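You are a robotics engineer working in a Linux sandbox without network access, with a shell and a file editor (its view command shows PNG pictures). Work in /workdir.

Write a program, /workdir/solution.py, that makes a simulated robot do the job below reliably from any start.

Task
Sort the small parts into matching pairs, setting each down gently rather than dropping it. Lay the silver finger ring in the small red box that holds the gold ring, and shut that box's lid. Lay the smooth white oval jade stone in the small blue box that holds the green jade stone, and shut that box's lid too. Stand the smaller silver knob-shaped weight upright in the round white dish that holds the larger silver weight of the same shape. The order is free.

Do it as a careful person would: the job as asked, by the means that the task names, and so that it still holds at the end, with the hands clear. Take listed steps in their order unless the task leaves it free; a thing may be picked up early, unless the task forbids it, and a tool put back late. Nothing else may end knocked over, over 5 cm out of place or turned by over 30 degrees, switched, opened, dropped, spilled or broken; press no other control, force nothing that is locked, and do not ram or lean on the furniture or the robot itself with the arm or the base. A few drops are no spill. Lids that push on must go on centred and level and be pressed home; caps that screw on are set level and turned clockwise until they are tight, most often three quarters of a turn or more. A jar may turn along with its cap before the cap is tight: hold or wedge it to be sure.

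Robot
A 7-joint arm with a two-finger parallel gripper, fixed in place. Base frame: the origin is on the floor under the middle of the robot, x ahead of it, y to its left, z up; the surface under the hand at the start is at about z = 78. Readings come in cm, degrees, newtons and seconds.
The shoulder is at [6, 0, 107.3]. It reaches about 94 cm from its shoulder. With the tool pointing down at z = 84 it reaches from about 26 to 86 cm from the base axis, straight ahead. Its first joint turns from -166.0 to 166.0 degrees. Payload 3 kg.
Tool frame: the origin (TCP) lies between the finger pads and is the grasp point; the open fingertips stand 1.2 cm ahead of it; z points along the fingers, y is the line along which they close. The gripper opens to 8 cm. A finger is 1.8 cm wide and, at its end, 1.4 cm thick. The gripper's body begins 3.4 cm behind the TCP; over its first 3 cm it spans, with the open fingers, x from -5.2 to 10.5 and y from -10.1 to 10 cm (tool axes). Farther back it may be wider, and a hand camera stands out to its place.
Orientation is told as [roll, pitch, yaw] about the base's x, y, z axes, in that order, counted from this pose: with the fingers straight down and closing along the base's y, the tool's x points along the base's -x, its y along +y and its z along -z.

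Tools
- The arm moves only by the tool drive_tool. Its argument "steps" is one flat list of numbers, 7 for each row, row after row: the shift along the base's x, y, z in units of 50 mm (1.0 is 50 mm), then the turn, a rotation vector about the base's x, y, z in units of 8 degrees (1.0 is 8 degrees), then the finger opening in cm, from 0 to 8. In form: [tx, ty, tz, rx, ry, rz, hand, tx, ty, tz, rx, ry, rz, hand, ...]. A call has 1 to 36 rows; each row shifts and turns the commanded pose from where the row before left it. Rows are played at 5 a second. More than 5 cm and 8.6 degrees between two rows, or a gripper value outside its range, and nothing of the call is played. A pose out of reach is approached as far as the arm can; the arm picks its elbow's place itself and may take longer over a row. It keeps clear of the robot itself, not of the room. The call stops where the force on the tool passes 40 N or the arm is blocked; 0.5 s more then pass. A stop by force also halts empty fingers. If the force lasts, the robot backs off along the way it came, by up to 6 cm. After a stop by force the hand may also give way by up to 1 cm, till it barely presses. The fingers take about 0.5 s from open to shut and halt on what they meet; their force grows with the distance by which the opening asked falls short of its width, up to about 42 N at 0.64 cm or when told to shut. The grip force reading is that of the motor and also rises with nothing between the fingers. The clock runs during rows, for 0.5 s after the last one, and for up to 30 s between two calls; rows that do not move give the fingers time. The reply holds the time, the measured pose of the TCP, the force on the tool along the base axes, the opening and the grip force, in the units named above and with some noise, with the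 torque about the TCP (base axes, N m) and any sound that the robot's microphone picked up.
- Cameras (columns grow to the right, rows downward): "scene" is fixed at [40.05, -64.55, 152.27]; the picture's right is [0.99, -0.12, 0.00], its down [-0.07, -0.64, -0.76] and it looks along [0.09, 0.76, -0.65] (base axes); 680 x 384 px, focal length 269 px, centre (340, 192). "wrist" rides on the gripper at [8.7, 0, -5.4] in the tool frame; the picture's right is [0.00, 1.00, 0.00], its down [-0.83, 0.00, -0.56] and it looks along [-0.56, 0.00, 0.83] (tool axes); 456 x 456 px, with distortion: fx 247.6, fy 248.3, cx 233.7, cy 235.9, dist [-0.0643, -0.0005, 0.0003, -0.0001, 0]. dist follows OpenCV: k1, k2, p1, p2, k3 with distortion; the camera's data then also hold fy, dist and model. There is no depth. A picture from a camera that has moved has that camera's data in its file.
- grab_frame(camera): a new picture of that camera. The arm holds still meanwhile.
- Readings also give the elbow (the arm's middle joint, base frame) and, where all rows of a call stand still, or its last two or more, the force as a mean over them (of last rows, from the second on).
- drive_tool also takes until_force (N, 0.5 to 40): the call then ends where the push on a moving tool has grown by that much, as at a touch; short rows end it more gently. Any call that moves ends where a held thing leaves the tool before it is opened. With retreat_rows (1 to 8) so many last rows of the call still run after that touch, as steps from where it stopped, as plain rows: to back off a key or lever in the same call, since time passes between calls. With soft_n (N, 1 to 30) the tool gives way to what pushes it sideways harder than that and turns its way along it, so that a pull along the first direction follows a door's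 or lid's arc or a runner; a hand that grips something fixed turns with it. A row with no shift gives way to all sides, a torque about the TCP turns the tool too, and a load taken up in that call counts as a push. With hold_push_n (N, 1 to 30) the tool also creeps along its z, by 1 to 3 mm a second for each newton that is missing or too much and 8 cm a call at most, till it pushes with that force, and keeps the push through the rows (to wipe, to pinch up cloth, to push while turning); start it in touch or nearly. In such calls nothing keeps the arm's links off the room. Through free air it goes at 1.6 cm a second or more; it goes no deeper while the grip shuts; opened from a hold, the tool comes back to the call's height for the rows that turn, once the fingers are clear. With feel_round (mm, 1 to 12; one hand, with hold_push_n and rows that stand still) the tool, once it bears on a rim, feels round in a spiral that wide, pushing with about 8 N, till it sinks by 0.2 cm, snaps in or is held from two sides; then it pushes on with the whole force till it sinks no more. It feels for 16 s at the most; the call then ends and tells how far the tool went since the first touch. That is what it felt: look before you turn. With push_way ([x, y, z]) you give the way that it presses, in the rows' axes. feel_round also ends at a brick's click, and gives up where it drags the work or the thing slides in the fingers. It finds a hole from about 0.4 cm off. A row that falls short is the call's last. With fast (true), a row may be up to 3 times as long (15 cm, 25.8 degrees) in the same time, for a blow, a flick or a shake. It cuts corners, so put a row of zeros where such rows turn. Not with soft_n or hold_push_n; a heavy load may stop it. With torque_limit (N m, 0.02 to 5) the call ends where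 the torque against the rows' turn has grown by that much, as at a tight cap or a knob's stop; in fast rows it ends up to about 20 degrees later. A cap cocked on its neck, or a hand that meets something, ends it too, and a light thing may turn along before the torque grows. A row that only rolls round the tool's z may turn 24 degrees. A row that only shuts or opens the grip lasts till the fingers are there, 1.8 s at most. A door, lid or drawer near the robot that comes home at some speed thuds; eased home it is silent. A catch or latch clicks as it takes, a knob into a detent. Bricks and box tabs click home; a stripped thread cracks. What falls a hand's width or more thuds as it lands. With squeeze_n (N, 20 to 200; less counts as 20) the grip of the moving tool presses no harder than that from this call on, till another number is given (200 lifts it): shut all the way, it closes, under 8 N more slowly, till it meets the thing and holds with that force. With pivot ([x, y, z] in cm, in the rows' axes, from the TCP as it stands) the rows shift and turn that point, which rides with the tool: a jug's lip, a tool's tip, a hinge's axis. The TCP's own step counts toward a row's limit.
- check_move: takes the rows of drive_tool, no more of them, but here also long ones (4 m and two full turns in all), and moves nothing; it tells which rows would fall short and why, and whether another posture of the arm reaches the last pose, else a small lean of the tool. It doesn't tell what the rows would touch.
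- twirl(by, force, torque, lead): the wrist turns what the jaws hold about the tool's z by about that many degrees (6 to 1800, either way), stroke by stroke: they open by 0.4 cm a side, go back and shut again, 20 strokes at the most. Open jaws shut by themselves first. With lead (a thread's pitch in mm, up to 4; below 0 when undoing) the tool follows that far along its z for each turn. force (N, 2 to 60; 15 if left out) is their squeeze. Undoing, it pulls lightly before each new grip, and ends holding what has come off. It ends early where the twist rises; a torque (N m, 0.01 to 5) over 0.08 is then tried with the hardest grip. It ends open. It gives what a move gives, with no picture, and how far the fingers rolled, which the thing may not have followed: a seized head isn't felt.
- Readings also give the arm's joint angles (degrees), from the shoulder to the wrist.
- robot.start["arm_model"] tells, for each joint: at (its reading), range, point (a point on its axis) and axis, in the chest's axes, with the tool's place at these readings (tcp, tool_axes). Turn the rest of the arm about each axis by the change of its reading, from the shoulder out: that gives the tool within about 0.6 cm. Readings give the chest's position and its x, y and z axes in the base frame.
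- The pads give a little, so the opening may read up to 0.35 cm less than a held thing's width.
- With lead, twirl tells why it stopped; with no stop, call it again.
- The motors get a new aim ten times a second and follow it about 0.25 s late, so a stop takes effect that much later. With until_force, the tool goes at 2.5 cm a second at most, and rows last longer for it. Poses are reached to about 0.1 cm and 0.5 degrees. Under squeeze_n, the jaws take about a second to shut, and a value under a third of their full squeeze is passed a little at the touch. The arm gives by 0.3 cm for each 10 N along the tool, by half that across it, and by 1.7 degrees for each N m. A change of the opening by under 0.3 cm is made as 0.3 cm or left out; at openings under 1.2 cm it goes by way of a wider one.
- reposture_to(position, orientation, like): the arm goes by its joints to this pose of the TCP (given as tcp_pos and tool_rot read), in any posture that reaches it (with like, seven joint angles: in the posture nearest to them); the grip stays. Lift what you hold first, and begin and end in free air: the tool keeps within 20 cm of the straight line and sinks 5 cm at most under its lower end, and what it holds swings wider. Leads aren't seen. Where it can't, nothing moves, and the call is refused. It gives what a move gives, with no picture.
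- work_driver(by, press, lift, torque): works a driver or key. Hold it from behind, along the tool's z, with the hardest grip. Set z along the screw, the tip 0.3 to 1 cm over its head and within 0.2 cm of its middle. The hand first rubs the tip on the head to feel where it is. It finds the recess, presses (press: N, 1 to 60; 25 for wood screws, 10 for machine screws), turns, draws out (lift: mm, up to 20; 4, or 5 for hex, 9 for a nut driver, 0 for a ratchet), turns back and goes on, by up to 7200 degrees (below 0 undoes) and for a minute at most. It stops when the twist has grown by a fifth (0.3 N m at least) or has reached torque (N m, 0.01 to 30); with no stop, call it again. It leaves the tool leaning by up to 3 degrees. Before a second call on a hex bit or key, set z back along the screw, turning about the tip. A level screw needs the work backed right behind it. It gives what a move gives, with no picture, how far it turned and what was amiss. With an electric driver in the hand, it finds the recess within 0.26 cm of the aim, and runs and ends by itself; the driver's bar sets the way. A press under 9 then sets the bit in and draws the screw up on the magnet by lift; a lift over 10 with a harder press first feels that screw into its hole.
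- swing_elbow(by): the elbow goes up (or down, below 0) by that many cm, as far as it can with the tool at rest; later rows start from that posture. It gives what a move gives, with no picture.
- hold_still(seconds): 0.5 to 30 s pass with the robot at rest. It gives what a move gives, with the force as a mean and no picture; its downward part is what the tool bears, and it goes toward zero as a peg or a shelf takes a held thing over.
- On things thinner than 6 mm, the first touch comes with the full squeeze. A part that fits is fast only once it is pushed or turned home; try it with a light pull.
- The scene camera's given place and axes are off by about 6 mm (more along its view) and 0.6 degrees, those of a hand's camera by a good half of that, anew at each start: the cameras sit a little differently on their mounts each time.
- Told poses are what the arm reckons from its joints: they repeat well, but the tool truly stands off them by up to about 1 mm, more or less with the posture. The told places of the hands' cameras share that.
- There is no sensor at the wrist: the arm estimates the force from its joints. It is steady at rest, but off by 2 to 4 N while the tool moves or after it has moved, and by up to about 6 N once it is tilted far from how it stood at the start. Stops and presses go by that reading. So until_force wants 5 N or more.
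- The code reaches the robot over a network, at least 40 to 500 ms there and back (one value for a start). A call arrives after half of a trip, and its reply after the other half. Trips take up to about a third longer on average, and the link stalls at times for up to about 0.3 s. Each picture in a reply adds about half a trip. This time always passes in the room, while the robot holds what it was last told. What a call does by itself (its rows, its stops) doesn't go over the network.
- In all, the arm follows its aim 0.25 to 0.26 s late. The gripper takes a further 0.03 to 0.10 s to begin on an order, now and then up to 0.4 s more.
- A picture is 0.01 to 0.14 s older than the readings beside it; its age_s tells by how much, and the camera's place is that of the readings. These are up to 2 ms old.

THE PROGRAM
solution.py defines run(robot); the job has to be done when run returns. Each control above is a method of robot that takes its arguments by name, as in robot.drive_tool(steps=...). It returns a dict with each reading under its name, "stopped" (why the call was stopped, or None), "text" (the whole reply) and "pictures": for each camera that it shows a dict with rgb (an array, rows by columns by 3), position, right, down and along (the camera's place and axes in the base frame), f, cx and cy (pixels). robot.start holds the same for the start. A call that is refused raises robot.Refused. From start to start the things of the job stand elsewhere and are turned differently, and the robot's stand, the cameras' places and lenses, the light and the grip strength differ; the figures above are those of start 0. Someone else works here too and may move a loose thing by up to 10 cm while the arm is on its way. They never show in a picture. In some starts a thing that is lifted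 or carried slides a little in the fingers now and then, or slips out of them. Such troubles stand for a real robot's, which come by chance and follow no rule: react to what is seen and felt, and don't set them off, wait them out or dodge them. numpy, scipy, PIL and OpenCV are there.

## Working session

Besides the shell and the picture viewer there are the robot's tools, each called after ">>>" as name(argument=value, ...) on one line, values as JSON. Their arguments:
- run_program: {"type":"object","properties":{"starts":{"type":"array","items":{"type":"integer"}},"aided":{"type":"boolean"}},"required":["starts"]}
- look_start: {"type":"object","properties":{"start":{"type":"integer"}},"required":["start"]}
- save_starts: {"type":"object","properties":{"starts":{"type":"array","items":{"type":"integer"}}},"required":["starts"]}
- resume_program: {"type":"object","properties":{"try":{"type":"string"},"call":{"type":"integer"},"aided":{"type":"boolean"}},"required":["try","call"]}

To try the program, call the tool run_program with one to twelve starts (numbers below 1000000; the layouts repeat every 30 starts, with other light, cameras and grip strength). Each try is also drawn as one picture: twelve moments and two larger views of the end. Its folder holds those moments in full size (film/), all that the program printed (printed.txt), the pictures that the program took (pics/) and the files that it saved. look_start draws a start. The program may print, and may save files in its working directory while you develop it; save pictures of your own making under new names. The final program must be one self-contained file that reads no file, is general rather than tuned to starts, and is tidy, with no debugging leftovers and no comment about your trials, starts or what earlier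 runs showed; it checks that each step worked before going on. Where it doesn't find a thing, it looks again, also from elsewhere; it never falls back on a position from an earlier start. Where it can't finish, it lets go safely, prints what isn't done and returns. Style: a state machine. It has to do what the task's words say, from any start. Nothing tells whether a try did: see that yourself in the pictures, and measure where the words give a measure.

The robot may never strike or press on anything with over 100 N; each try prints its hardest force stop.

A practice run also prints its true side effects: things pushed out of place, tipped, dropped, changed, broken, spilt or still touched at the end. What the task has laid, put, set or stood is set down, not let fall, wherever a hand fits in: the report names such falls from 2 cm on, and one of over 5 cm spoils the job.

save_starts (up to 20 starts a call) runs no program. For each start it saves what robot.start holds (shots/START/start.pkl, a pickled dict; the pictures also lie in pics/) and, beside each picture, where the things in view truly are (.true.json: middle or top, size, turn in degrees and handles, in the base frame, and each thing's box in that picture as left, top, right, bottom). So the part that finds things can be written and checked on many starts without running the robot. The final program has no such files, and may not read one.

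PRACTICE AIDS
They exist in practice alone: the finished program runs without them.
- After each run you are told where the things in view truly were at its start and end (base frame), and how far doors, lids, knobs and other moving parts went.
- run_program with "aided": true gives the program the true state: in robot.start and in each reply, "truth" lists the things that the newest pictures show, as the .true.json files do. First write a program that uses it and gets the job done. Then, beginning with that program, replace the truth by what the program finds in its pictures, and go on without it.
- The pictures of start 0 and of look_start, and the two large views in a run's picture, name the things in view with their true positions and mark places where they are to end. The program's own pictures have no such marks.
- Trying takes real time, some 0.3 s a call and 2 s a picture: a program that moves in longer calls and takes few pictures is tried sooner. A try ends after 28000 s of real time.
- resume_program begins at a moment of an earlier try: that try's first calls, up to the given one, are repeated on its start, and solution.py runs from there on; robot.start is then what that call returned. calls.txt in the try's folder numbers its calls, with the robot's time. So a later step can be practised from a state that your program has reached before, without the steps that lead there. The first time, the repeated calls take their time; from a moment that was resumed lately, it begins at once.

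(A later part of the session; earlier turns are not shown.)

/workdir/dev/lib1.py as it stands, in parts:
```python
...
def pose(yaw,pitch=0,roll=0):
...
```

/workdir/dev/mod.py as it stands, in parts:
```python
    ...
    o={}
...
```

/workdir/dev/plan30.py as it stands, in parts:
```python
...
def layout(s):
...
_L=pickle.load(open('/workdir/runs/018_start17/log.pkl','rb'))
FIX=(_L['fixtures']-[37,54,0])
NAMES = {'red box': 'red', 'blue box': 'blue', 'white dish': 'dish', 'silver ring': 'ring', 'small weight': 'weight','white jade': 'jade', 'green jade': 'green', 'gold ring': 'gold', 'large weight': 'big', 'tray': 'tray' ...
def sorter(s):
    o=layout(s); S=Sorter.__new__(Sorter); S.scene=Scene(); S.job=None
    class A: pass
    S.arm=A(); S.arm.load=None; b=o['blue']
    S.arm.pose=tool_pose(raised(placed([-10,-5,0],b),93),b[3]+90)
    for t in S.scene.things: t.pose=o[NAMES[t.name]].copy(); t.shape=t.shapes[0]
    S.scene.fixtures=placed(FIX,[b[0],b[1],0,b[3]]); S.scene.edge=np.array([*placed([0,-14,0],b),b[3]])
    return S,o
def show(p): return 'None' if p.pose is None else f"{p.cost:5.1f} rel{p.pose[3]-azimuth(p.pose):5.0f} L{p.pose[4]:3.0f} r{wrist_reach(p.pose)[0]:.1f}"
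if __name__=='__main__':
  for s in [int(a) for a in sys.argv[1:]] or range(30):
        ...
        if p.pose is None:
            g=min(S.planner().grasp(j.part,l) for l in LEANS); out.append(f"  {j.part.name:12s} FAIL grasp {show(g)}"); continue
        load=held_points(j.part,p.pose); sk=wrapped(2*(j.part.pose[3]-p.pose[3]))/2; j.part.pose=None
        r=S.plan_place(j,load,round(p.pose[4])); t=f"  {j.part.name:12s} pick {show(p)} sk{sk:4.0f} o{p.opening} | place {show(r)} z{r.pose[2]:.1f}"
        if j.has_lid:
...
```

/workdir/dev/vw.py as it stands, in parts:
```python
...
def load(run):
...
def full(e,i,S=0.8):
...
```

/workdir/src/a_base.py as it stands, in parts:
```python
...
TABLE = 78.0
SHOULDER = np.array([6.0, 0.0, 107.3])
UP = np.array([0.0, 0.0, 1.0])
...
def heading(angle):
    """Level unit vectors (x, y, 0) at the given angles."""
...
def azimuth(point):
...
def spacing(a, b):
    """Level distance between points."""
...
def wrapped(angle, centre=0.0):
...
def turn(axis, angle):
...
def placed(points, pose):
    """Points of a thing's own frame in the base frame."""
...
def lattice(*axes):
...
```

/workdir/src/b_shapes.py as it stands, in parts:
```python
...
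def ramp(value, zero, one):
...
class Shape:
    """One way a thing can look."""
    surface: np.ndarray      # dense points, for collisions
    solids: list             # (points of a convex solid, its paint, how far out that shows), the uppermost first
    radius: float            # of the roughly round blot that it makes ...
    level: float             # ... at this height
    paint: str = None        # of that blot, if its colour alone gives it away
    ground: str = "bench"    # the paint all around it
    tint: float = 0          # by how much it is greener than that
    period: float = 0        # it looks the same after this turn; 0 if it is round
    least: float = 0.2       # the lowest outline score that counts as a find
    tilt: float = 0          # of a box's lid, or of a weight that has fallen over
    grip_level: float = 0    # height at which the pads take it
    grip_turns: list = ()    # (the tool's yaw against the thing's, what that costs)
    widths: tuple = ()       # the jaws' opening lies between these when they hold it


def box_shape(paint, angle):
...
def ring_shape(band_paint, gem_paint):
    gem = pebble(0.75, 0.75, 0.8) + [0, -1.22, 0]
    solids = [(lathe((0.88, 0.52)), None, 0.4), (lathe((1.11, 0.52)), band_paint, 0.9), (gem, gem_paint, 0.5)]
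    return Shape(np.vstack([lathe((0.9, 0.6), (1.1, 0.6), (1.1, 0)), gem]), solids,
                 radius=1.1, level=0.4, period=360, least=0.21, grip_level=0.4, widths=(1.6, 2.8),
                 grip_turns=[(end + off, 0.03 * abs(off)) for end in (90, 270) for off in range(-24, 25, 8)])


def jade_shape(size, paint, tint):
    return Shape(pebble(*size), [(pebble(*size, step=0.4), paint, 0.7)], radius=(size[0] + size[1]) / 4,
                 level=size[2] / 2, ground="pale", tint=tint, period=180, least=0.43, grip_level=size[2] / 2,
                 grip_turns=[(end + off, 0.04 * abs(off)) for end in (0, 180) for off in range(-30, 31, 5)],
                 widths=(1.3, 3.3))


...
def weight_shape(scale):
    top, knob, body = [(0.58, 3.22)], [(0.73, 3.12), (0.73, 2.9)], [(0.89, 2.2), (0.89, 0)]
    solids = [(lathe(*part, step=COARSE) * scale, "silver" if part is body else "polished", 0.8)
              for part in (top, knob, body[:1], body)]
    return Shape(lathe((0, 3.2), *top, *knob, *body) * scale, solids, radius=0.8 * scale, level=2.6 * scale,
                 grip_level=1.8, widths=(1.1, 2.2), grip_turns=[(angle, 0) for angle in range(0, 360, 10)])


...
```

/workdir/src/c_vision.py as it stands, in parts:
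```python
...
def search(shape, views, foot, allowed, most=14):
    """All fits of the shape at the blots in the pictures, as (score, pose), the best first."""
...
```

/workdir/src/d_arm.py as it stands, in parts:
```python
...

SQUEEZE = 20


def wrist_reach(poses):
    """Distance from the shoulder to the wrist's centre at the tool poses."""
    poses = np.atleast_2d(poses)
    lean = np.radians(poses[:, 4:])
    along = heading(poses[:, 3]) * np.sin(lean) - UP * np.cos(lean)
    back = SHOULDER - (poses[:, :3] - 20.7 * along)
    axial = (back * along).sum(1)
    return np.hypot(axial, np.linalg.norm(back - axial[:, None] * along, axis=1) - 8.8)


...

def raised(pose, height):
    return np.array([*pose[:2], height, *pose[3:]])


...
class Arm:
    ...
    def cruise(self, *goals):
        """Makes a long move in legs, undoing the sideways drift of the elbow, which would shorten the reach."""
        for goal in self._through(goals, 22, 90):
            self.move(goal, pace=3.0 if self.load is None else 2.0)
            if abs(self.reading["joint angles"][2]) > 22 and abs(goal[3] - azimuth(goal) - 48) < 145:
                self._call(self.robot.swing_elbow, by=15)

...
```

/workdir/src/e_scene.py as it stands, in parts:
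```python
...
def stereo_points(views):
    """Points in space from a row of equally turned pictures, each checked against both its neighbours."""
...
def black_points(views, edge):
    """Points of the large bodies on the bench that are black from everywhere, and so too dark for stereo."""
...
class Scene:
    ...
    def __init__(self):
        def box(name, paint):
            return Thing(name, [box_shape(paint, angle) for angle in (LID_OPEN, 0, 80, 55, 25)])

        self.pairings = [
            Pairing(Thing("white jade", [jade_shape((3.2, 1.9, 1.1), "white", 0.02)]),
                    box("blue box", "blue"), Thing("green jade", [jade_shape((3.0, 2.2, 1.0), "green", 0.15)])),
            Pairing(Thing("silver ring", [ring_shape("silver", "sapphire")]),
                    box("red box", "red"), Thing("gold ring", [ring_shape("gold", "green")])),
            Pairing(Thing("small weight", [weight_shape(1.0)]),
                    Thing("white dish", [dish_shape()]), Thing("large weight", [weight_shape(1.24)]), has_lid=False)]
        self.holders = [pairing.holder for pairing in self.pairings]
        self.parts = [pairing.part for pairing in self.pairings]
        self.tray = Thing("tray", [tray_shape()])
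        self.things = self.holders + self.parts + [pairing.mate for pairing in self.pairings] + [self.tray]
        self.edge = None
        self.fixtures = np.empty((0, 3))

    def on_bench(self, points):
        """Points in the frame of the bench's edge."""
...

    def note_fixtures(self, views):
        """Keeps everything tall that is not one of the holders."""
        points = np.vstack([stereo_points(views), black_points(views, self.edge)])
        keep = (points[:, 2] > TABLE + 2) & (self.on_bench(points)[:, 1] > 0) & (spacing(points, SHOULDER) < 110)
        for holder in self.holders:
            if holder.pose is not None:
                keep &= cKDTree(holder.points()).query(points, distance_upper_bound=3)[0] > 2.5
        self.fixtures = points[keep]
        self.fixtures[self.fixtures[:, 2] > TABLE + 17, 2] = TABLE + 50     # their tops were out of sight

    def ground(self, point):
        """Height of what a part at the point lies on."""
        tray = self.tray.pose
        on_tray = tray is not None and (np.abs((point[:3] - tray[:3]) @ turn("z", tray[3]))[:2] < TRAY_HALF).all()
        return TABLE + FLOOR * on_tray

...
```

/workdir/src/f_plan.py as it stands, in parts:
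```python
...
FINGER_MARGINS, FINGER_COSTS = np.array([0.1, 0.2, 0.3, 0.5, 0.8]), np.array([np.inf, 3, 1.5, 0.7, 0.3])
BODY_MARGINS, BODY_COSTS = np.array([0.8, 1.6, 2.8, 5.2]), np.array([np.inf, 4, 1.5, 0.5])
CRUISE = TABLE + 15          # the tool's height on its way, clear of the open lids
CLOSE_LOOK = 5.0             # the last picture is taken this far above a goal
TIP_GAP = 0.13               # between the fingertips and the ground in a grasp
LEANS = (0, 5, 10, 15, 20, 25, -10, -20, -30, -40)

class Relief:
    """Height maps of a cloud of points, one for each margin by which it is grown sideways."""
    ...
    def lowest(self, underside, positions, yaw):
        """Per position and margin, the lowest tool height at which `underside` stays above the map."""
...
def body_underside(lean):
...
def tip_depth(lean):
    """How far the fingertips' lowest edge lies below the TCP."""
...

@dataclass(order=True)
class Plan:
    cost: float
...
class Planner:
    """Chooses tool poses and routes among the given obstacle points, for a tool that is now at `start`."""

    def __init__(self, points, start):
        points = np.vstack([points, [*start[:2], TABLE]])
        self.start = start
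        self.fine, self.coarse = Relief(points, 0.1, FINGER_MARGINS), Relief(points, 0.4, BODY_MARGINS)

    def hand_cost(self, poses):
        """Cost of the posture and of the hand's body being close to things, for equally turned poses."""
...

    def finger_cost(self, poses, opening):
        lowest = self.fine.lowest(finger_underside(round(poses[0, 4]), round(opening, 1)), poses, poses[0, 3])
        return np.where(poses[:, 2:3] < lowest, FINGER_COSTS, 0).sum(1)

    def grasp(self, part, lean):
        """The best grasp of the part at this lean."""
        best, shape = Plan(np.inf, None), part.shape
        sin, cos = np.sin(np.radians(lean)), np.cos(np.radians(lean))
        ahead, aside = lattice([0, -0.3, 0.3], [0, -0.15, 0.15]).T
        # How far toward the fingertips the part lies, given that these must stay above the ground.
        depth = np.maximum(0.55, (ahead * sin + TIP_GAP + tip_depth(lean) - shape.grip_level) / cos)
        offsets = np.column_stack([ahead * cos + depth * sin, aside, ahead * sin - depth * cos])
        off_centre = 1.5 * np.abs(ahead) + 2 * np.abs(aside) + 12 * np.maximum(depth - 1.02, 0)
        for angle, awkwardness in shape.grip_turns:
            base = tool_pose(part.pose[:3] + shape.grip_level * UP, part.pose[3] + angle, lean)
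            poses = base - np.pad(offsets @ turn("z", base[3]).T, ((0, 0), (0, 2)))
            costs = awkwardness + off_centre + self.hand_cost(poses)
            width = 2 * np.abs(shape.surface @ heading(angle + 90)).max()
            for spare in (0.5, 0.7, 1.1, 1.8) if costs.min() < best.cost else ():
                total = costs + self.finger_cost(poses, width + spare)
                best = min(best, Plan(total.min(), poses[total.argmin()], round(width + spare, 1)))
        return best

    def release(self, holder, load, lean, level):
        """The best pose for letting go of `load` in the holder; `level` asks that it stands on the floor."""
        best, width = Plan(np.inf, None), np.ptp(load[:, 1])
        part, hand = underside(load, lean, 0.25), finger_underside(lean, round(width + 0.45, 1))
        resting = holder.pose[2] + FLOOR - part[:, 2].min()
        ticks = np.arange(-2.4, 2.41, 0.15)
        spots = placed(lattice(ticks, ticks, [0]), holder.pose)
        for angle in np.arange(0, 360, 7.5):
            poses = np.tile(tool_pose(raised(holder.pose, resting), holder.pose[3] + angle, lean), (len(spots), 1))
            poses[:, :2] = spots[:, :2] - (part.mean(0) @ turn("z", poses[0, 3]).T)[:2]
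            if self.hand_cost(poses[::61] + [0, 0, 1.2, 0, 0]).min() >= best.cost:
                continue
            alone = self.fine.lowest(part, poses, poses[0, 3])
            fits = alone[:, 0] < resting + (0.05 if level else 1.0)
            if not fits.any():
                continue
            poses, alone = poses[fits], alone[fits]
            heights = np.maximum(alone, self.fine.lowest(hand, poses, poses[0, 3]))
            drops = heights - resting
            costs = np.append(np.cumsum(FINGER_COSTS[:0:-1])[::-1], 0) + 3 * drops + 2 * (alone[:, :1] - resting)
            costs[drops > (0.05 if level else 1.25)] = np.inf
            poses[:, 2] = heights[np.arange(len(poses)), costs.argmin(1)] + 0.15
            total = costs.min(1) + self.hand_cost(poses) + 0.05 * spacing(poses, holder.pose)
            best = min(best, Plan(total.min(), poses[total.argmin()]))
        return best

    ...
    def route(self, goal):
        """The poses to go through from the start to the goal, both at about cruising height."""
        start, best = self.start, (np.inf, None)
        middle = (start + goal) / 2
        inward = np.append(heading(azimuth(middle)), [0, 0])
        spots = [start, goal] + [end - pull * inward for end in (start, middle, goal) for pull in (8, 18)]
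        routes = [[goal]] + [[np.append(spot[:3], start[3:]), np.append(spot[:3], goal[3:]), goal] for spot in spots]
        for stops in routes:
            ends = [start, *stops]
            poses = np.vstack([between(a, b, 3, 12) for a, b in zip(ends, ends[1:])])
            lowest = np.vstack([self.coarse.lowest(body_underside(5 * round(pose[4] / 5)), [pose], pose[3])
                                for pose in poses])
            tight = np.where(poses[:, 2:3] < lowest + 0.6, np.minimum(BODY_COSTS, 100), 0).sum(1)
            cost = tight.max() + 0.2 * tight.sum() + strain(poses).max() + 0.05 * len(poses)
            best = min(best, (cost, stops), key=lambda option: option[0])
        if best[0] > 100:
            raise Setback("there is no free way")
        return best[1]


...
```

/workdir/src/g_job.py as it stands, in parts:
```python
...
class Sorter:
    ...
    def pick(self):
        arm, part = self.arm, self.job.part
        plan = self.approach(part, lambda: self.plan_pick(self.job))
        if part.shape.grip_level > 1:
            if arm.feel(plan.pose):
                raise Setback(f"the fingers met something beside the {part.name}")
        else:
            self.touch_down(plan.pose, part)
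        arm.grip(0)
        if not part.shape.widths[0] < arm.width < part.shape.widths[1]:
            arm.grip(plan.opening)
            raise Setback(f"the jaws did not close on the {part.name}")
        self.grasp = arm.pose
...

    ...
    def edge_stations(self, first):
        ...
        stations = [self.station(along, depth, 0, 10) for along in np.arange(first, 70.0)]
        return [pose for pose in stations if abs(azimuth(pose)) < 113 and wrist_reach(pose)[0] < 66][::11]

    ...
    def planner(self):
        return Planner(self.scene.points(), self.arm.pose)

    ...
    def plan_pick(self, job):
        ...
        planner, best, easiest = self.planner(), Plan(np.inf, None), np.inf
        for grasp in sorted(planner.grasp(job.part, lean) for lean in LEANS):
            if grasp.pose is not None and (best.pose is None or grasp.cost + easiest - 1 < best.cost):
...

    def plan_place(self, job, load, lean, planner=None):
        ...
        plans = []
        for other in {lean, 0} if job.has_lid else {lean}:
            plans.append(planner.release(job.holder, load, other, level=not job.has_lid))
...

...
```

View /workdir/dev/v1.png

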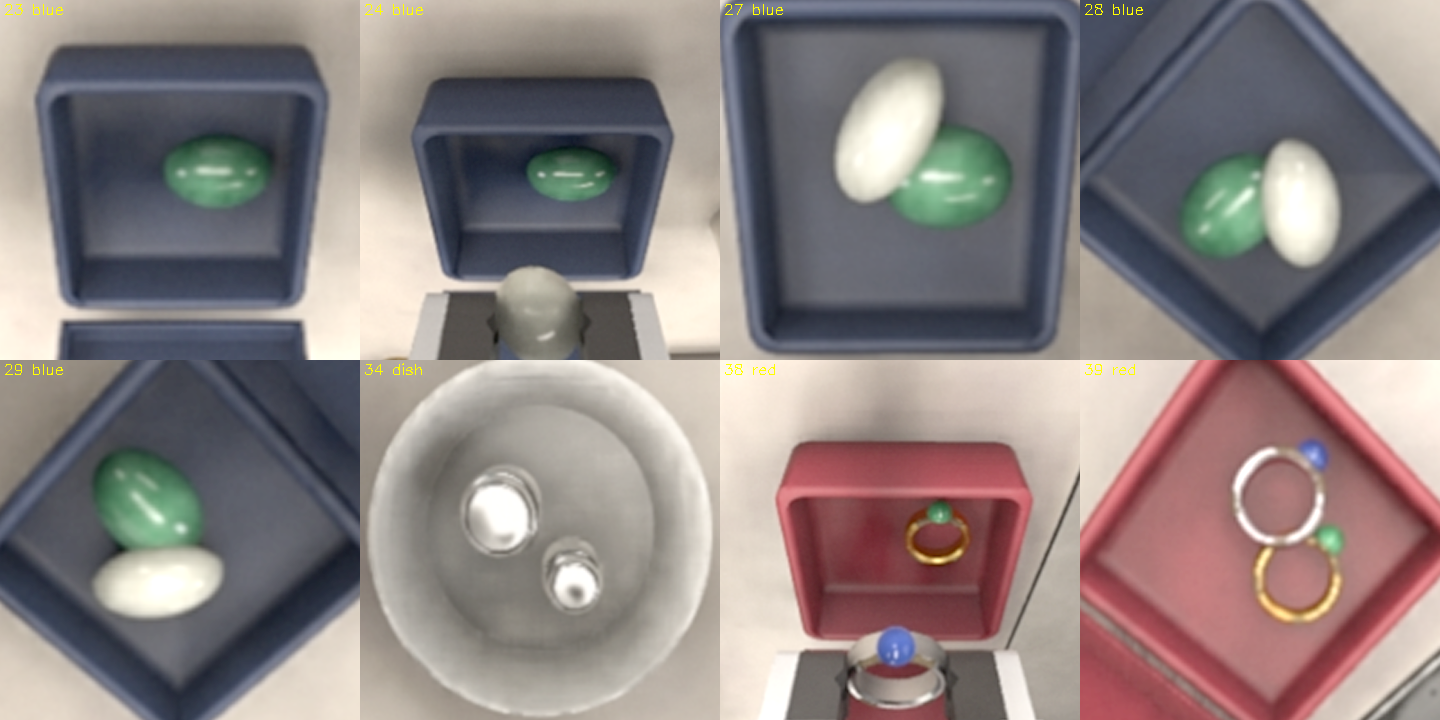

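```bash
cd /workdir && cat > dev/t23.py <<'E'
import sys
exec(open('/workdir/dev/plan30.py').read().split("if __name__")[0])
ims=[]
for run in sys.argv[1:]:
    s=int(run.split('start')[1])%30
    L=pickle.load(open(f'/workdir/runs/{run}/log.pkl','rb')); o=layout(s); b=o['blue']
    F=(L['fixtures']-[b[0],b[1],0])@turn('z',b[3]); F=F[np.argsort(F[:,2])]
    S=9; im=np.full((50*S,50*S,3),255,np.uint8); px=lambda p:(int((p[0]+70)*S),int((35-p[1])*S))
    for g in range(-70,40,5): cv2.line(im,px((g,-15)),px((g,35)),(200,200,200)); cv2.line(im,px((-70,g)),px((-20,g)),(200,200,200)); cv2.putText(im,str(g),px((g,-14)),0,.35,(0,0,0)); cv2.putText(im,str(g),px((-22.5,g)),0,.35,(0,0,0))
    col=cv2.applyColorMap(np.uint8(np.clip((F[:,2]-78)/20,0,1)*255)[:,None],cv2.COLORMAP_JET)[:,0]
    for p,c in zip(F,col): cv2.circle(im,px(p),2,c.tolist(),-1)
    r=(o['red'][:3]-[b[0],b[1],0])@turn('z',b[3]); P=placed(box_shape('red',105).surface[::20],[*r,o['red'][3]-b[3]])
    for p in P: cv2.circle(im,px(p),1,(255,0,255),-1)
    ims.append(im)
cv2.imwrite('/workdir/dev/v1.png',np.hstack(ims))
E
python dev/t23.py 018_start17 018_start12 018_start0; python dev/vw.py 018_start12 3 4 5 6 && cp dev/v1.png dev/v2.png;  python dev/t23.py 018_start17 018_start12 018_start0; grep -h -i -A12 'gem microscope' shots/12/pics/000_wrist.true.json | head -5; python - <<'E'
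import json
for t in json.load(open('/workdir/shots/17/pics/000_scene.true.json'))['things']:
    if any(k in t['name'] for k in ('micro','knob')): print(t)
E
```

```text
{"time_s": 0.0, "things": [{"name": "ring", "centre": [60.2, 23.3, 78.4], "size": [2.2, 2.7, 0.8], "yaw": -133.0, "tilt": 0, "foot_top_z": [78.0, 78.8], "box": [149, 284, 161, 294]}, {"name": "stone box", "centre": [36.9, 39.7, 79.3], "size": [7.0, 7.0, 2.6], "yaw": -174.0, "tilt": 0, "foot_top_z": [78.0, 80.6], "box": [207, 159, 258, 211]}, {"name": "red box lid", "centre": [37.5, 34.5, 84.5], "handles": [[37.6, 33.4, 88.3]], "moves": "turns", "axis": [0.99, 0.1, 0.0], "pivot": [37.3, 36.2, 80.7], "now": 105.0, "shut_open": [0.0, 105.0], "box": [175, 169, 213, 238]}, {"name": "jade stone", "centre": [68.4, 39.6, 78.9], "size": [3.2, 1.9, 1.1], "yaw": 103.0, "tilt": 0, "foot_top_z": [78.4, 79.5], "box": [226, 312, 240, 320]}, {"name": "stone box", "centre": [64.3, 12.0, 79.3], "size": [7.0, 7.0, 2.6], "yaw": -45.0, "tilt": 0, "foot_top_z": [78.0, 80.6], "box": [84, 285, 131, 317]}, {"name": "blue box lid", "centre": [68.1, 15.8, 84.5], "handles": [[68.9, 16.6, 88.3]], "moves": "turns", "axis": [-0.71, 0.71, 0.0], "pivot": [66.9, 14.6, 80.7], "now": 105.0, "shut_open": [0.0, 105.0]}, {"name": "test weight", "centre": [57.4, 16.8, 79.6], "size": [1.8, 1.8, 3.2], "yaw": 9.0, "tilt": 0, "foot_top_z": [78.0, 81.2], "box": [113, 274, 127, 291]}, {"name": "gel dish", "top": [77.1, -0.7, 78.4], "size": [5.7, 5.7], "yaw": -45.0}, {"name": "focus knob", "centre": [30.9, 58.9, 97.7], "handles": [[34.8, 55.0, 97.7]], "moves": "turns", "axis": [0.71, -0.71, 0.0], "pivot": [30.9, 58.9, 97.7], "now": -0.8, "shut_open": [-90.0, 180.0], "box": [369, 143, 493, 280]}, {"name": "microscope head", "centre": [34.7, 64.5, 112.2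], "moves": "slides", "axis": [0.0, 0.0, 1.0], "now": -0.0, "shut_open": [-0.6, 1.2], "box": [485, 261, 493, 294]}, {"name": "microscope lamp switch", "centre": [33.0, 51.1, 81.5], "handles": [[33.5, 51.6, 82.1]], "moves": "turns", "axis": [-0.71, 0.71, 0.0], "pivot": [33.0, 51.1, 81.2], "now": -12.0, "shut_open": [-12.0, 12.0], "box": [306, 155, 326, 176]}, {"name": "ring", "centre": [38.1, 40.1, 78.8], "size": [2.2, 2.7, 0.8], "yaw": -174.0, "tilt": 0, "foot_top_z": [78.4, 79.2], "box": [227, 184, 244, 198]}, {"name": "gem microscope", "centre": [40.2, 66.7, 91.1], "size": [19.4, 37.1, 26.2], "yaw": -45.0, "tilt": 0, "foot_top_z": [78.0, 104.2], "box": [292, 90, 490, 340]}, {"name": "test ticket", "centre": [60.5, 43.5, 78.0], "size": [7.4, 10.5, 0.0], "yaw": -42.0, "tilt": 0, "foot_top_z": [78.0, 78.0], "box": [222, 266, 282, 308]}]}
{'name': 'zoom knob', 'centre': [-14.9, 65.9, 111.9], 'handles': [[-14.5, 65.8, 111.9]], 'moves': 'turns', 'axis': [0.98, -0.19, 0.0], 'pivot': [-16.1, 66.1, 111.9], 'now': 0.0, 'shut_open': [0.0, 180.0], 'box': [496, 0, 522, 11]}
{'name': 'microscope lamp switch', 'centre': [-12.8, 59.4, 81.5], 'handles': [[-12.8, 60.1, 82.1]], 'moves': 'turns', 'axis': [-1.0, 0.0, 0.0], 'pivot': [-12.8, 59.5, 81.2], 'now': -12.0, 'shut_open': [-12.0, 12.0], 'box': [412, 108, 422, 116]}
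{'name': 'focus knob', 'centre': [-19.8, 63.5, 97.7], 'handles': [[-14.3, 63.5, 97.7]], 'moves': 'turns', 'axis': [1.0, 0.0, 0.0], 'pivot': [-19.8, 63.5, 97.7], 'now': -0.8, 'shut_open': [-90.0, 180.0], 'box': [444, 32, 487, 80]}
{'name': 'microscope head', 'centre': [-21.1, 70.2, 112.2], 'moves': 'slides', 'axis': [0.0, 0.0, 1.0], 'now': -0.0, 'shut_open': [-0.6, 1.2], 'box': [464, 0, 600, 56]}
```

View /workdir/dev/v1.png

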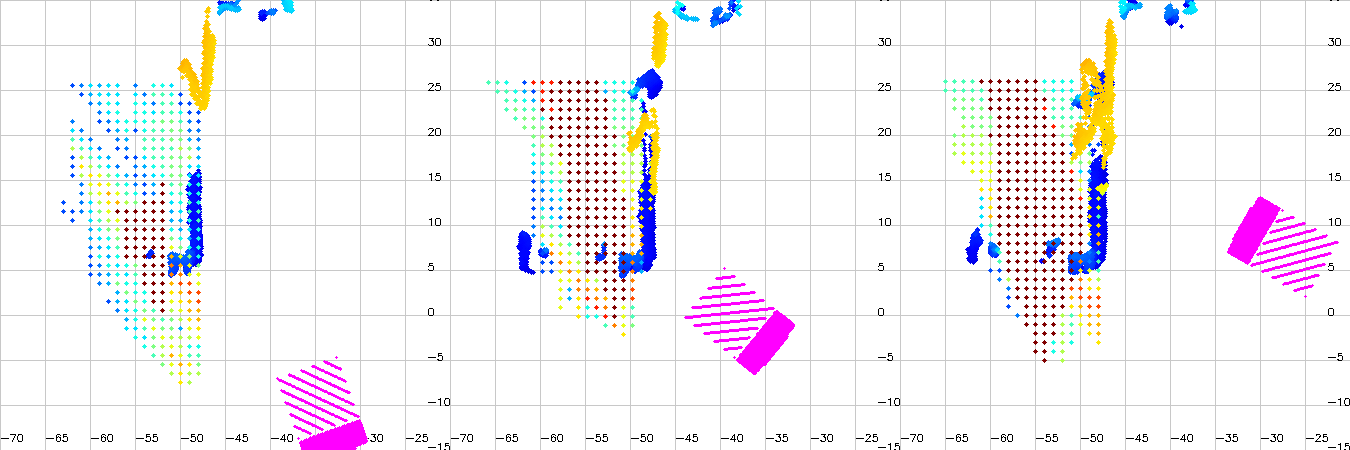

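View /workdir/dev/v2.png

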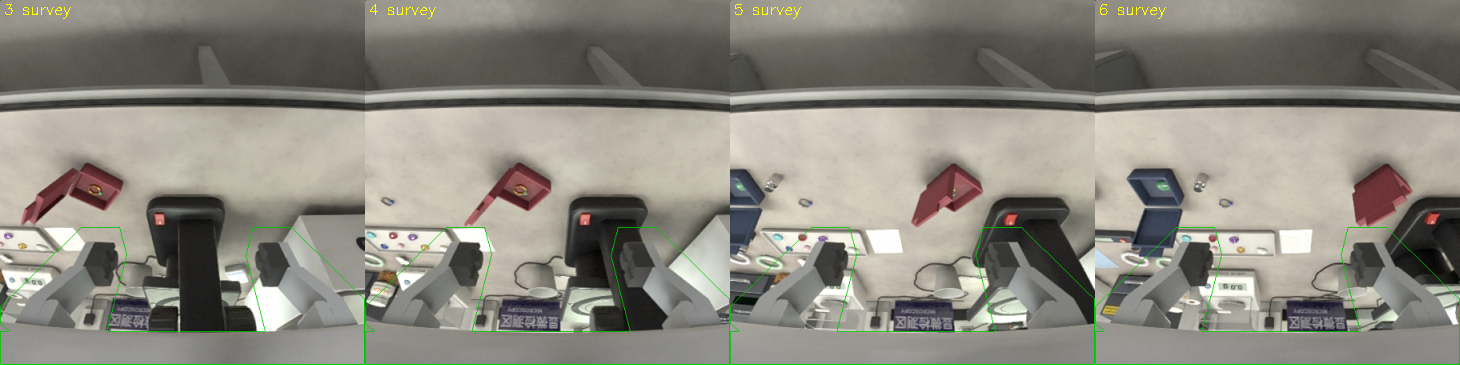

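```bash
cd /workdir && cat > dev/t24.py <<'E'
exec(open('/workdir/dev/mod.py').read())
for name,p,hs,Ls in (('jade47',(30.4,81.3),(98,103,108,113,118,123,128),(15,18,20,22,25,28)),('jade47n',(30.4,81.3),(278,288,293,298,303,308),(-20,-25,-30,-35,-40)),('w21',(73.7,57.9),(180,200,220,240),(-25,-30,-35,-40,-45)),('dish',(65.3,56.7),(160,180,200,225),(0,-5,-10,-15,-20,-25))):
    print(name,'az',azimuth(np.array(p)).round(),Ls)
    for h in hs:
        row=[]
        for L in Ls:
            z=(78.53+tip_depth(L)) if name[0]=='j' else 81.7
            q=np.array([*(np.array(p)-0.55*np.sin(np.radians(L))*heading(h)[:2]*0),z,h,L]); row.append(wrist_reach(q)[0])
        print('  ',h,np.round(row,1))
E
python dev/t24.py; grep -h 'out of reach' runs/01[1-8]*/log.txt | cut -c1-260 | head
```

```text
jade47 az 73.0 (15, 18, 20, 22, 25, 28)
   98 [72.1 71.4 70.9 70.5 69.9 69.3]
   103 [72.3 71.6 71.1 70.7 70.1 69.6]
   108 [72.5 71.8 71.4 71.  70.5 70. ]
   113 [72.8 72.1 71.7 71.4 70.8 70.4]
   118 [73.  72.5 72.1 71.8 71.3 70.8]
   123 [73.4 72.8 72.5 72.2 71.8 71.3]
   128 [73.7 73.2 72.9 72.7 72.3 71.9]
jade47n az 73.0 (-20, -25, -30, -35, -40)
   278 [70.9 69.9 69.  68.2 67.6]
   288 [71.4 70.5 69.6 68.9 68.4]
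   293 [71.7 70.8 70.1 69.4 68.8]
   298 [72.1 71.3 70.5 69.9 69.4]
   303 [72.5 71.8 71.1 70.5 70.1]
   308 [72.9 72.3 71.7 71.2 70.8]
w21 az 41.0 (-25, -30, -35, -40, -45)
   180 [74.8 74.  73.3 72.7 72.2]
   200 [73.6 72.6 71.8 71.2 70.7]
   220 [73.1 72.1 71.3 70.7 70.4]
   240 [73.5 72.5 71.7 71.1 70.7]
dish az 44.0 (0, -5, -10, -15, -20, -25)
   160 [73.4 72.7 72.  71.4 70.8 70.3]
   180 [73.4 72.2 71.  70.  69.  68.1]
   200 [73.4 71.8 70.4 69.  67.8 66.7]
   225 [73.4 71.7 70.1 68.6 67.3 66.2]
   #42 t80 call 0  [76.29, -25.52, 92.93] [-0.6, -10.1, 55.4] F [-0.4, -0.7, 0.5] w 7.99 0.0 q3 18.0 q7 -75.8  ['out of reach, approached as far as the arm can: row 1']
   #85 t174 call 0  [60.95, -14.22, 93.02] [0.0, -5.0, 109.9] F [1.0, -2.1, 2.6] w 3.0 0.0 q3 26.5 q7 -122.2  ['out of reach, approached as far as the arm can: row 1']
   #98 t197 call 0  [46.4, -5.14, 93.01] [0.4, -5.3, 94.2] F [1.6, -2.0, 2.2] w 2.16 18.0 q3 30.9 q7 -115.5  ['out of reach, approached as far as the arm can: row 1']
   #101 t201 call 0  [60.78, -13.88, 92.98] [0.1, -5.4, 122.2] F [-1.9, -0.8, 2.7] w 2.16 17.4 q3 28.7 q7 -133.0  ['out of reach, approached as far as the arm can: row 1']
   #108 t214 call 0  [58.02, -9.01, 92.99] [0.1, 0.2, 119.8] F [-2.0, 1.8, 0.2] w 7.94 0.1 q3 29.6 q7 -124.3  ['out of reach, approached as far as the arm can: row 1']
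   #138 t279 call 0  [75.75, -25.74, 93.07] [0.0, 15.1, 148.0] F [-0.4, -0.2, 2.4] w 2.65 0.0 q3 16.8 q7 -155.4  ['out of reach, approached as far as the arm can: row 1']
   #142 t290 call 0  [75.98, -25.54, 93.11] [0.0, 12.6, 123.7] F [1.9, -0.6, 2.7] w 2.65 0.0 q3 21.9 q7 -126.2  ['out of reach, approached as far as the arm can: row 1']
   #167 t345 call 0  [55.75, -47.51, 93.14] [0.3, -24.7, -77.8] F [0.7, -1.5, 2.1] w 1.7 17.6 q3 -25.5 q7 45.1  ['out of reach, approached as far as the arm can: row 1']
   #179 t366 call 0  [49.91, -63.87, 93.01] [0.1, 0.1, -135.0] F [1.0, 0.1, 1.8] w 7.99 0.0 q3 -9.1 q7 76.3  ['out of reach, approached as far as the arm can: row 1']
   #188 t396 call 0  [76.14, -25.66, 92.99] [0.2, -5.2, 33.2] F [0.0, -0.8, 1.3] w 3.73 0.2 q3 18.3 q7 -49.4  ['out of reach, approached as far as the arm can: row 1']
```

```bash
cd /workdir && python - <<'E'
def sub(p,a,b,n=1):
    s=open(p).read(); assert s.count(a)>=1,(p,a); open(p,'w').write(s.replace(a,b))
s=open('src/d_arm.py').read()
i=s.index('def wrist_reach'); j=s.index('def raised')
s=s[:i]+'''def posture(poses):
    """At the tool poses, with the elbow up: the wrist's distance from the shoulder, and its twist off mid-range."""
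    poses = np.atleast_2d(poses)
    lean, ahead = np.radians(poses[:, 4:]), heading(poses[:, 3])
    along, front = ahead * np.sin(lean) - UP * np.cos(lean), ahead * np.cos(lean) + UP * np.sin(lean)
    side = np.cross(front, along)
    wrist = flange = poses[:, :3] - FLANGE * along - SHOULDER
    for _ in range(3):
        reach = np.linalg.norm(wrist, axis=1, keepdims=True)
        bend = np.arccos(np.clip((reach ** 2 + FOREARM ** 2 - UPPER_ARM ** 2) / (2 * FOREARM * reach), -1, 1))
        slope = bend + FOREARM_KINK - np.arcsin(wrist[:, 2:] / reach)
        forearm = heading(azimuth(wrist + SHOULDER)) * np.cos(slope) - UP * np.sin(slope)
        twist = np.arctan2(-(forearm * side).sum(1), (forearm * front).sum(1))[:, None]
        wrist = flange - WRIST_OFFSET * (front * np.cos(twist) - side * np.sin(twist))
    return np.linalg.norm(wrist, axis=1), wrapped(np.degrees(twist[:, 0]), poses[:, 3] - azimuth(poses)) - 45


def strain(poses):
    """Cost of the arm's posture at the tool poses; infinite where it cannot take them."""
    reach, twist = np.abs(posture(poses))
    swing = 20 * ramp(reach, 68, 62)           # a bent arm gains twist by swinging its elbow
    possible = (reach < 71.5) & (twist < 162 + swing) & (spacing(poses, SHOULDER) > 25)
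    return np.where(possible, 1.5 * np.maximum(reach - 70.4, 0) + 0.08 * np.maximum(twist - 150, 0), np.inf)


def tool_pose(position, yaw, lean=0.0):
    """A tool pose with the yaw counted the way the wrist can turn to it."""
    twist = posture([*position[:3], yaw, lean])[1][0]
    return np.array([*position[:3], yaw + wrapped(twist) - twist, lean])


'''+s[j:]
s=s.replace("SQUEEZE = 20\n","SQUEEZE = 20\nUPPER_ARM, FOREARM, FOREARM_KINK, WRIST_OFFSET, FLANGE = 32.66, 39.28, np.radians(12.1), 8.8, 20.7\n")
s=s.replace("abs(goal[3] - azimuth(goal) - 48) < 145","abs(posture(goal)[1][0]) < 145")
open('src/d_arm.py','w').write(s)
sub('src/g_job.py',"wrist_reach(pose)[0] < 66","posture(pose)[0][0] < 66")
E
sed -i 's/wrist_reach(p.pose)\[0\]/posture(p.pose)[0][0]/; s/rel{p.pose\[3\]-azimuth(p.pose):5.0f}/tw{posture(p.pose)[1][0]+45:5.0f}/' dev/plan30.py
cat > dev/t25.py <<'E'
exec(open('/workdir/dev/mod.py').read())
import re,ast
E=[]
for f in glob.glob('/workdir/runs/01[78]*/log.txt'):
    for l in open(f):
        m=re.search(r'(\[[^\]]*\]) (\[[^\]]*\]) F .* q3 (\S+) q7 (\S+)',l)
        if m and abs(float(m[3]))<6:
            p,r=ast.literal_eval(m[1]),ast.literal_eval(m[2]); q7=float(m[4])
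            yaw=wrapped(r[2],azimuth(np.array(p))-q7); tw=posture([*p,yaw,-r[1]])[1][0]+45; E.append((-r[1],tw+q7,float(m[3]),q7))
E=np.array(E); print(len(E))
for lo,hi in((-45,-20),(-20,-3),(-3,3),(3,12),(12,40)):
    k=(E[:,0]>=lo)&(E[:,0]<hi)
    if k.any(): print(lo,hi,k.sum(),E[k,1].mean().round(1),E[k,1].std().round(1),np.abs(E[k,1]).max().round(1))
E
python dev/t25.py
```

```text
147
-45 -20 15 0.2 0.6 1.3
-20 -3 16 0.1 1.2 2.1
-3 3 38 0.6 0.8 2.4
3 12 76 0.5 1.1 2.9
12 40 2 2.0 0.0 2.0
```

```bash
cd /workdir && cat > dev/ed.py <<'E'
def sub(p,a,b):
    p='/workdir/src/'+[f for f in __import__('os').listdir('/workdir/src') if f.startswith(p+'_')][0]
    s=open(p).read(); assert s.count(a)==1,(p,s.count(a),a); open(p,'w').write(s.replace(a,b))
def block_(p,start,end,new):
    p='/workdir/src/'+[f for f in __import__('os').listdir('/workdir/src') if f.startswith(p+'_')][0]
    s=open(p).read(); assert s.count(start)==1,(p,start); i=s.index(start); j=s.index(end,i) if end else len(s); open(p,'w').write(s[:i]+new+s[j:])
E
python - <<'E'
exec(open('dev/ed.py').read())
sub('b','''    grip_level: float = 0    # height at which the pads take it
''','''    grips: list = ()         # (height at which the pads take it, height of the fingertips, what that costs)
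''')
sub('b','least=0.21, grip_level=0.4, widths','least=0.21, grips=[(0.4, 0, 0)], widths')
sub('b','''least=0.43, grip_level=size[2] / 2,
                 grip_turns=[(end + off, 0.04 * abs(off)) for end in (0, 180) for off in range(-30, 31, 5)],''','''least=0.43, grips=[(size[2] / 2, 0, 0)],
                 grip_turns=[(end + off, 0.002 * off ** 2) for end in (0, 180) for off in range(-45, 46, 5)],''')
sub('b','''                 grip_level=1.8, widths=(1.1, 2.2), grip_turns''','''                 grips=[(1.9, 1.15, 0), (3.0, 2.3, 4), (3.0, 2.55, 6)],
                 widths=(1.0, 2.2), grip_turns''')
sub('e','''        self.fixtures = np.empty((0, 3))
''','''        self.fixtures = np.empty((0, 3))
        self.shadows = np.empty((0, 3))      # space beside black bodies that may or may not be taken
''')
block_('e','    def note_fixtures','    def ground','''    def note_fixtures(self, views):
        """Keeps everything tall that is not one of the holders."""
        def foreign(points):
            keep = (points[:, 2] > TABLE + 2) & (self.on_bench(points)[:, 1] > 0) & (spacing(points, SHOULDER) < 110)
            for holder in self.holders:
                if holder.pose is not None:
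                    keep &= cKDTree(holder.points()).query(points, distance_upper_bound=3)[0] > 2.5
            return points[keep]

        self.shadows = foreign(black_points(views, self.edge))
        self.fixtures = np.vstack([foreign(stereo_points(views)), self.shadows[self.shadows[:, 2] > TABLE + 17]])
        self.fixtures[self.fixtures[:, 2] > TABLE + 17, 2] = TABLE + 50     # their tops were out of sight

''')
sub('f','''BODY_MARGINS, BODY_COSTS = np.array([0.8, 1.6, 2.8, 5.2]), np.array([np.inf, 4, 1.5, 0.5])
''','''BODY_MARGINS, BODY_COSTS = np.array([0.6, 1.2, 1.8, 2.8, 5.2]), np.array([np.inf, 3, 2, 1.2, 0.5])
BODY_HEADROOM = np.array([0.35, 0.7, 1.1, 1.5, 1.5])
''')
sub('f','TIP_GAP = 0.13 ','TIP_GAP = 0.08 ')
sub('f','LEANS = (0, 5, 10, 15, 20, 25, -10, -20, -30, -40)','LEANS = (0, 5, 10, 15, 20, 25, -10, -15, -20, -25, -30, -35, -40)')
sub('f','''@dataclass(order=True)
class Plan:''','''def pad_span(lean, bite):
    """The pads' level cross-section `bite` above their lowest edge: how far its middle lies ahead of the TCP, its length."""
    sin, cos = abs(np.sin(np.radians(lean))), np.cos(np.radians(lean))
    length = min(bite / max(sin, 0.01), 1.8) / cos
    return np.sign(lean) * (1.2 * sin - 0.9 * cos - bite * sin / cos + length / 2), length


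@dataclass(order=True)
class Plan:''')
block_('f','    """Chooses tool poses and routes','    def finger_cost','''    """Chooses tool poses and routes in the scene as it stands, for a tool that is now at `start`."""

    def __init__(self, scene, start):
        points, shadows = (np.vstack([cloud, [*start[:2], TABLE]]) for cloud in (scene.points(), scene.shadows))
        self.start = start
        self.fine, self.coarse = Relief(points, 0.1, FINGER_MARGINS), Relief(points, 0.3, BODY_MARGINS)
        self.shadows = Relief(shadows, 0.5, [1.0])

    def hand_cost(self, poses):
        """Cost of the posture and of the hand's body being close to things, for equally turned poses."""
        body = body_underside(round(poses[0, 4]))
        tight = poses[:, 2:3] < self.coarse.lowest(body, poses, poses[0, 3]) + BODY_HEADROOM
        doubtful = poses[:, 2] < self.shadows.lowest(body, poses, poses[0, 3])[:, 0]
        effort = 0.003 * abs(poses[0, 3] - self.start[3]) + 0.05 * abs(poses[0, 4])
        return strain(poses) + np.where(tight, BODY_COSTS, 0).sum(1) + 2.5 * doubtful + effort

''')
block_('f','    def grasp(self, part, lean)','    def release','''    def grasp(self, part, lean, grip):
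        """The best way to take the part at this lean and with this one of its grips."""
        best, shape, (level, tips, grip_cost) = Plan(np.inf, None), part.shape, grip
        middle, length = pad_span(lean, level - tips - TIP_GAP)
        offsets = lattice(np.array([0, -0.15, 0.15]) * length, [0, -0.15, 0.15], [0])
        hold_cost = grip_cost + 2 * max(1.5 - length, 0) + np.abs(offsets) @ [3 / length, 2, 0]
        offsets += [-middle, 0, tips + TIP_GAP + tip_depth(lean)]
        for angle, awkwardness in shape.grip_turns:
            poses = np.tile(tool_pose(part.pose, part.pose[3] + angle, lean), (len(offsets), 1))
            poses[:, :3] = placed(offsets, poses[0])
            costs = awkwardness + hold_cost + self.hand_cost(poses)
            width = 2 * np.abs(shape.surface @ heading(angle + 90)).max()
            for spare in (0.5, 0.7, 1.1, 1.8) if costs.min() < best.cost else ():
                total = costs + self.finger_cost(poses, width + spare)
                best = min(best, Plan(total.min(), poses[total.argmin()], round(width + spare, 1)))
        return best

''')
sub('f','lowest + 0.6, np.minimum(BODY_COSTS, 100)','lowest + BODY_HEADROOM, np.minimum(BODY_COSTS, 100)')
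sub('g','Planner(self.scene.points(), self.arm.pose)','Planner(self.scene, self.arm.pose)')
sub('g','sorted(planner.grasp(job.part, lean) for lean in LEANS):','sorted(planner.grasp(job.part, lean, grip) for lean in LEANS for grip in job.part.shape.grips):')
sub('g','if part.shape.grip_level > 1:','if part.shape.grips[0][1] > 0:')
sub('g','{lean, 0} if job.has_lid','{lean, 5 * round(lean / 10), 0} if job.has_lid')
E
python - <<'E'
s=open('/workdir/dev/plan30.py').read()
s=s.replace("FIX=(_L['fixtures']-[37,54,0])","""_F=_L['fixtures']-[37,54,0]; _g=np.abs(_F-np.round(_F*1)/1)
def split(run,s):
    L=pickle.load(open(f'/workdir/runs/{run}/log.pkl','rb')); b=layout(s)['blue']; F=L['fixtures'].astype(float); E=(F-L['edge'][:3])@turn('z',L['edge'][3])
    g=(np.abs(E[:,:2]-np.round(E[:,:2]))<1e-3).all(1); F=(F-[b[0],b[1],0])@turn('z',b[3]); return F[~g|(F[:,2]>100)],F[g]
FIX,SHAD=split('018_start0',0)""")
s=s.replace("; S.scene.edge=","; S.scene.shadows=placed(SHAD,[b[0],b[1],0,b[3]]); S.scene.edge=")
s=s.replace("S.planner().grasp(j.part,l) for l in LEANS","S.planner().grasp(j.part,l,g) for l in LEANS for g in j.part.shape.grips")
s=s.replace("pick {show(p)}","pick {show(p)} z{p.pose[2]:.1f}")
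open('/workdir/dev/plan30.py','w').write(s)
E
(python dev/plan30.py 0 21 12 28 11 > /tmp/a.txt &  time python dev/plan30.py 13 18 27 3 14 20 > /tmp/b.txt; wait; cat /tmp/a.txt /tmp/b.txt)
```

```text
0
  silver ring  pick   7.5 tw   51 L  5 r50.2 z79.4 sk -90 o4.0 | place   7.2 tw   81 L  5 r58.0 z80.7 | lid   0.2 tw   51 L  0 r61.8
  small weight pick  13.8 tw   77 L 10 r70.5 z81.7 sk  60 o3.6 | place   7.7 tw   59 L 10 r71.5 z82.3
  white jade   pick  16.7 tw -100 L-35 r70.6 z80.0 sk  25 o2.7 | place   8.8 tw  -83 L-35 r57.4 z81.1 | lid   0.0 tw   31 L  0 r70.2
21
  silver ring  pick   7.5 tw    8 L  5 r54.2 z79.4 sk -90 o4.0 | place   7.2 tw   79 L  5 r50.0 z80.7 | lid   4.8 tw   89 L 10 r53.9
  white jade   pick  17.2 tw -107 L-30 r71.1 z80.0 sk  25 o2.7 | place  10.5 tw  -89 L-30 r57.9 z81.0 | lid   0.0 tw   31 L  0 r70.2
  small weight pick  19.2 tw  179 L-35 r71.1 z81.9 sk -40 o3.6 | place   4.9 tw  -86 L-35 r71.1 z82.4
12
  small weight pick   2.2 tw   15 L  5 r44.0 z80.5 sk -30 o3.6 | place   1.4 tw   90 L  5 r62.2 z81.1
  white jade   pick  10.4 tw   56 L 10 r62.9 z79.8 sk  25 o2.7 | place   7.1 tw   49 L 10 r47.4 z80.9 | lid   0.1 tw   44 L  0 r58.3
  silver ring  pick  17.8 tw  -75 L  5 r50.2 z79.4 sk -90 o4.0 | place  16.8 tw  197 L  5 r44.2 z80.7 | lid   4.2 tw  217 L  0 r35.6
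28
  small weight pick   5.3 tw   85 L  5 r70.1 z80.5 sk  50 o2.9 | place   1.8 tw  -29 L  5 r70.6 z81.1
  white jade   pick  10.8 tw   63 L 15 r68.5 z79.9 sk  25 o2.7 | place   7.2 tw   58 L 15 r54.7 z80.9 | lid   0.0 tw   33 L  0 r66.0
  silver ring  pick  16.7 tw    8 L  5 r62.5 z79.4 sk -90 o4.0 | place   9.6 tw  -28 L  5 r44.6 z80.7 | lid   0.6 tw   -4 L  0 r55.7
11
  small weight pick   1.2 tw   64 L  0 r69.5 z80.4 sk  80 o3.6 | place   1.2 tw   91 L  0 r67.9 z81.0
  white jade   pick  20.2 tw   57 L  0 r70.1 z79.7 sk  15 o2.5 | place  11.9 tw   35 L  0 r55.4 z80.7 | lid   0.0 tw   30 L  0 r63.4
  silver ring  pick   8.1 tw   87 L  5 r38.3 z79.4 sk -90 o4.0 | place   7.2 tw   98 L  5 r57.6 z80.7 | lid   0.2 tw   67 L  0 r57.8
13
  small weight pick   6.9 tw  166 L-20 r70.1 z81.8 sk -30 o3.6 | place   1.5 tw   87 L-20 r66.8 z82.4
  white jade   pick  11.3 tw   61 L 15 r66.9 z79.9 sk  25 o2.7 | place   7.3 tw   57 L 15 r51.7 z80.9 | lid   0.0 tw   30 L  0 r63.4
  silver ring  pick   8.2 tw   68 L 10 r47.5 z79.4 sk -82 o4.0 | place   7.4 tw  106 L  5 r54.3 z80.8 | lid   0.2 tw   75 L  0 r52.9
18
  silver ring  pick   7.8 tw   -7 L 10 r35.4 z79.4 sk -90 o4.0 | place   7.3 tw  -18 L 10 r50.1 z80.8 | lid   0.0 tw    4 L  0 r63.0
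  small weight pick   8.0 tw  169 L-20 r70.5 z80.7 sk -30 o3.6 | place   4.1 tw  -62 L-20 r70.4 z81.2
  white jade   pick  16.4 tw   47 L  0 r70.1 z79.7 sk  25 o2.7 | place  12.0 tw   35 L  0 r55.4 z80.7 | lid   0.0 tw   30 L  0 r63.4
27
  small weight pick   3.0 tw  -86 L 10 r59.4 z80.6 sk  10 o3.6 | place   1.7 tw  -14 L 10 r69.4 z81.1
  white jade   pick  10.8 tw   63 L 15 r68.5 z79.9 sk  25 o2.7 | place   7.3 tw   58 L 15 r54.7 z80.9 | lid   0.0 tw   33 L  0 r66.0
  silver ring  pick  12.3 tw   48 L  5 r43.2 z79.4 sk -90 o4.0 | place  11.6 tw  -44 L  5 r49.0 z80.7 | lid   0.2 tw  -47 L  0 r58.3
3
  silver ring  pick   8.6 tw  152 L 10 r51.5 z79.4 sk  82 o4.0 | place   7.4 tw  116 L  5 r33.3 z80.8 | lid   4.3 tw   93 L 20 r29.4
  small weight pick   9.3 tw  -60 L 20 r48.6 z80.7 sk  60 o3.6 | place   6.0 tw  -38 L 20 r63.7 z81.2
  white jade   pick  11.6 tw   58 L  5 r65.1 z79.8 sk  25 o2.7 | place   7.1 tw   48 L  5 r53.1 z80.7 | lid   0.0 tw   37 L  0 r61.6
14
  small weight pick   4.5 tw  154 L  5 r62.3 z80.5 sk  70 o3.6 | place   1.5 tw   -9 L  5 r60.9 z81.1
  silver ring  pick   9.8 tw  151 L 10 r49.2 z79.4 sk -90 o4.0 | place   8.9 tw   62 L 10 r32.6 z80.8 | lid   7.4 tw  102 L 20 r42.0
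  white jade   pick  10.8 tw   72 L 15 r57.1 z79.9 sk  25 o2.7 | place   7.2 tw   75 L 15 r44.8 z80.9 | lid   0.0 tw   36 L  0 r54.7
20
  white jade   pick  10.4 tw   53 L 10 r67.8 z79.8 sk  25 o2.7 | place   7.1 tw   44 L 10 r51.5 z80.9 | lid   0.1 tw   42 L  0 r62.8
  small weight pick   1.2 tw   46 L  0 r63.0 z80.4 sk -60 o3.6 | place   1.2 tw   81 L  0 r65.9 z81.0
  silver ring  pick  17.2 tw  187 L 25 r58.1 z79.5 sk -74 o4.0 | place   6.8 tw  127 L 25 r40.7 z80.9 | lid   0.2 tw   72 L  0 r43.9
real	3m2.558s
user	5m18.552s
sys	0m1.059s
```

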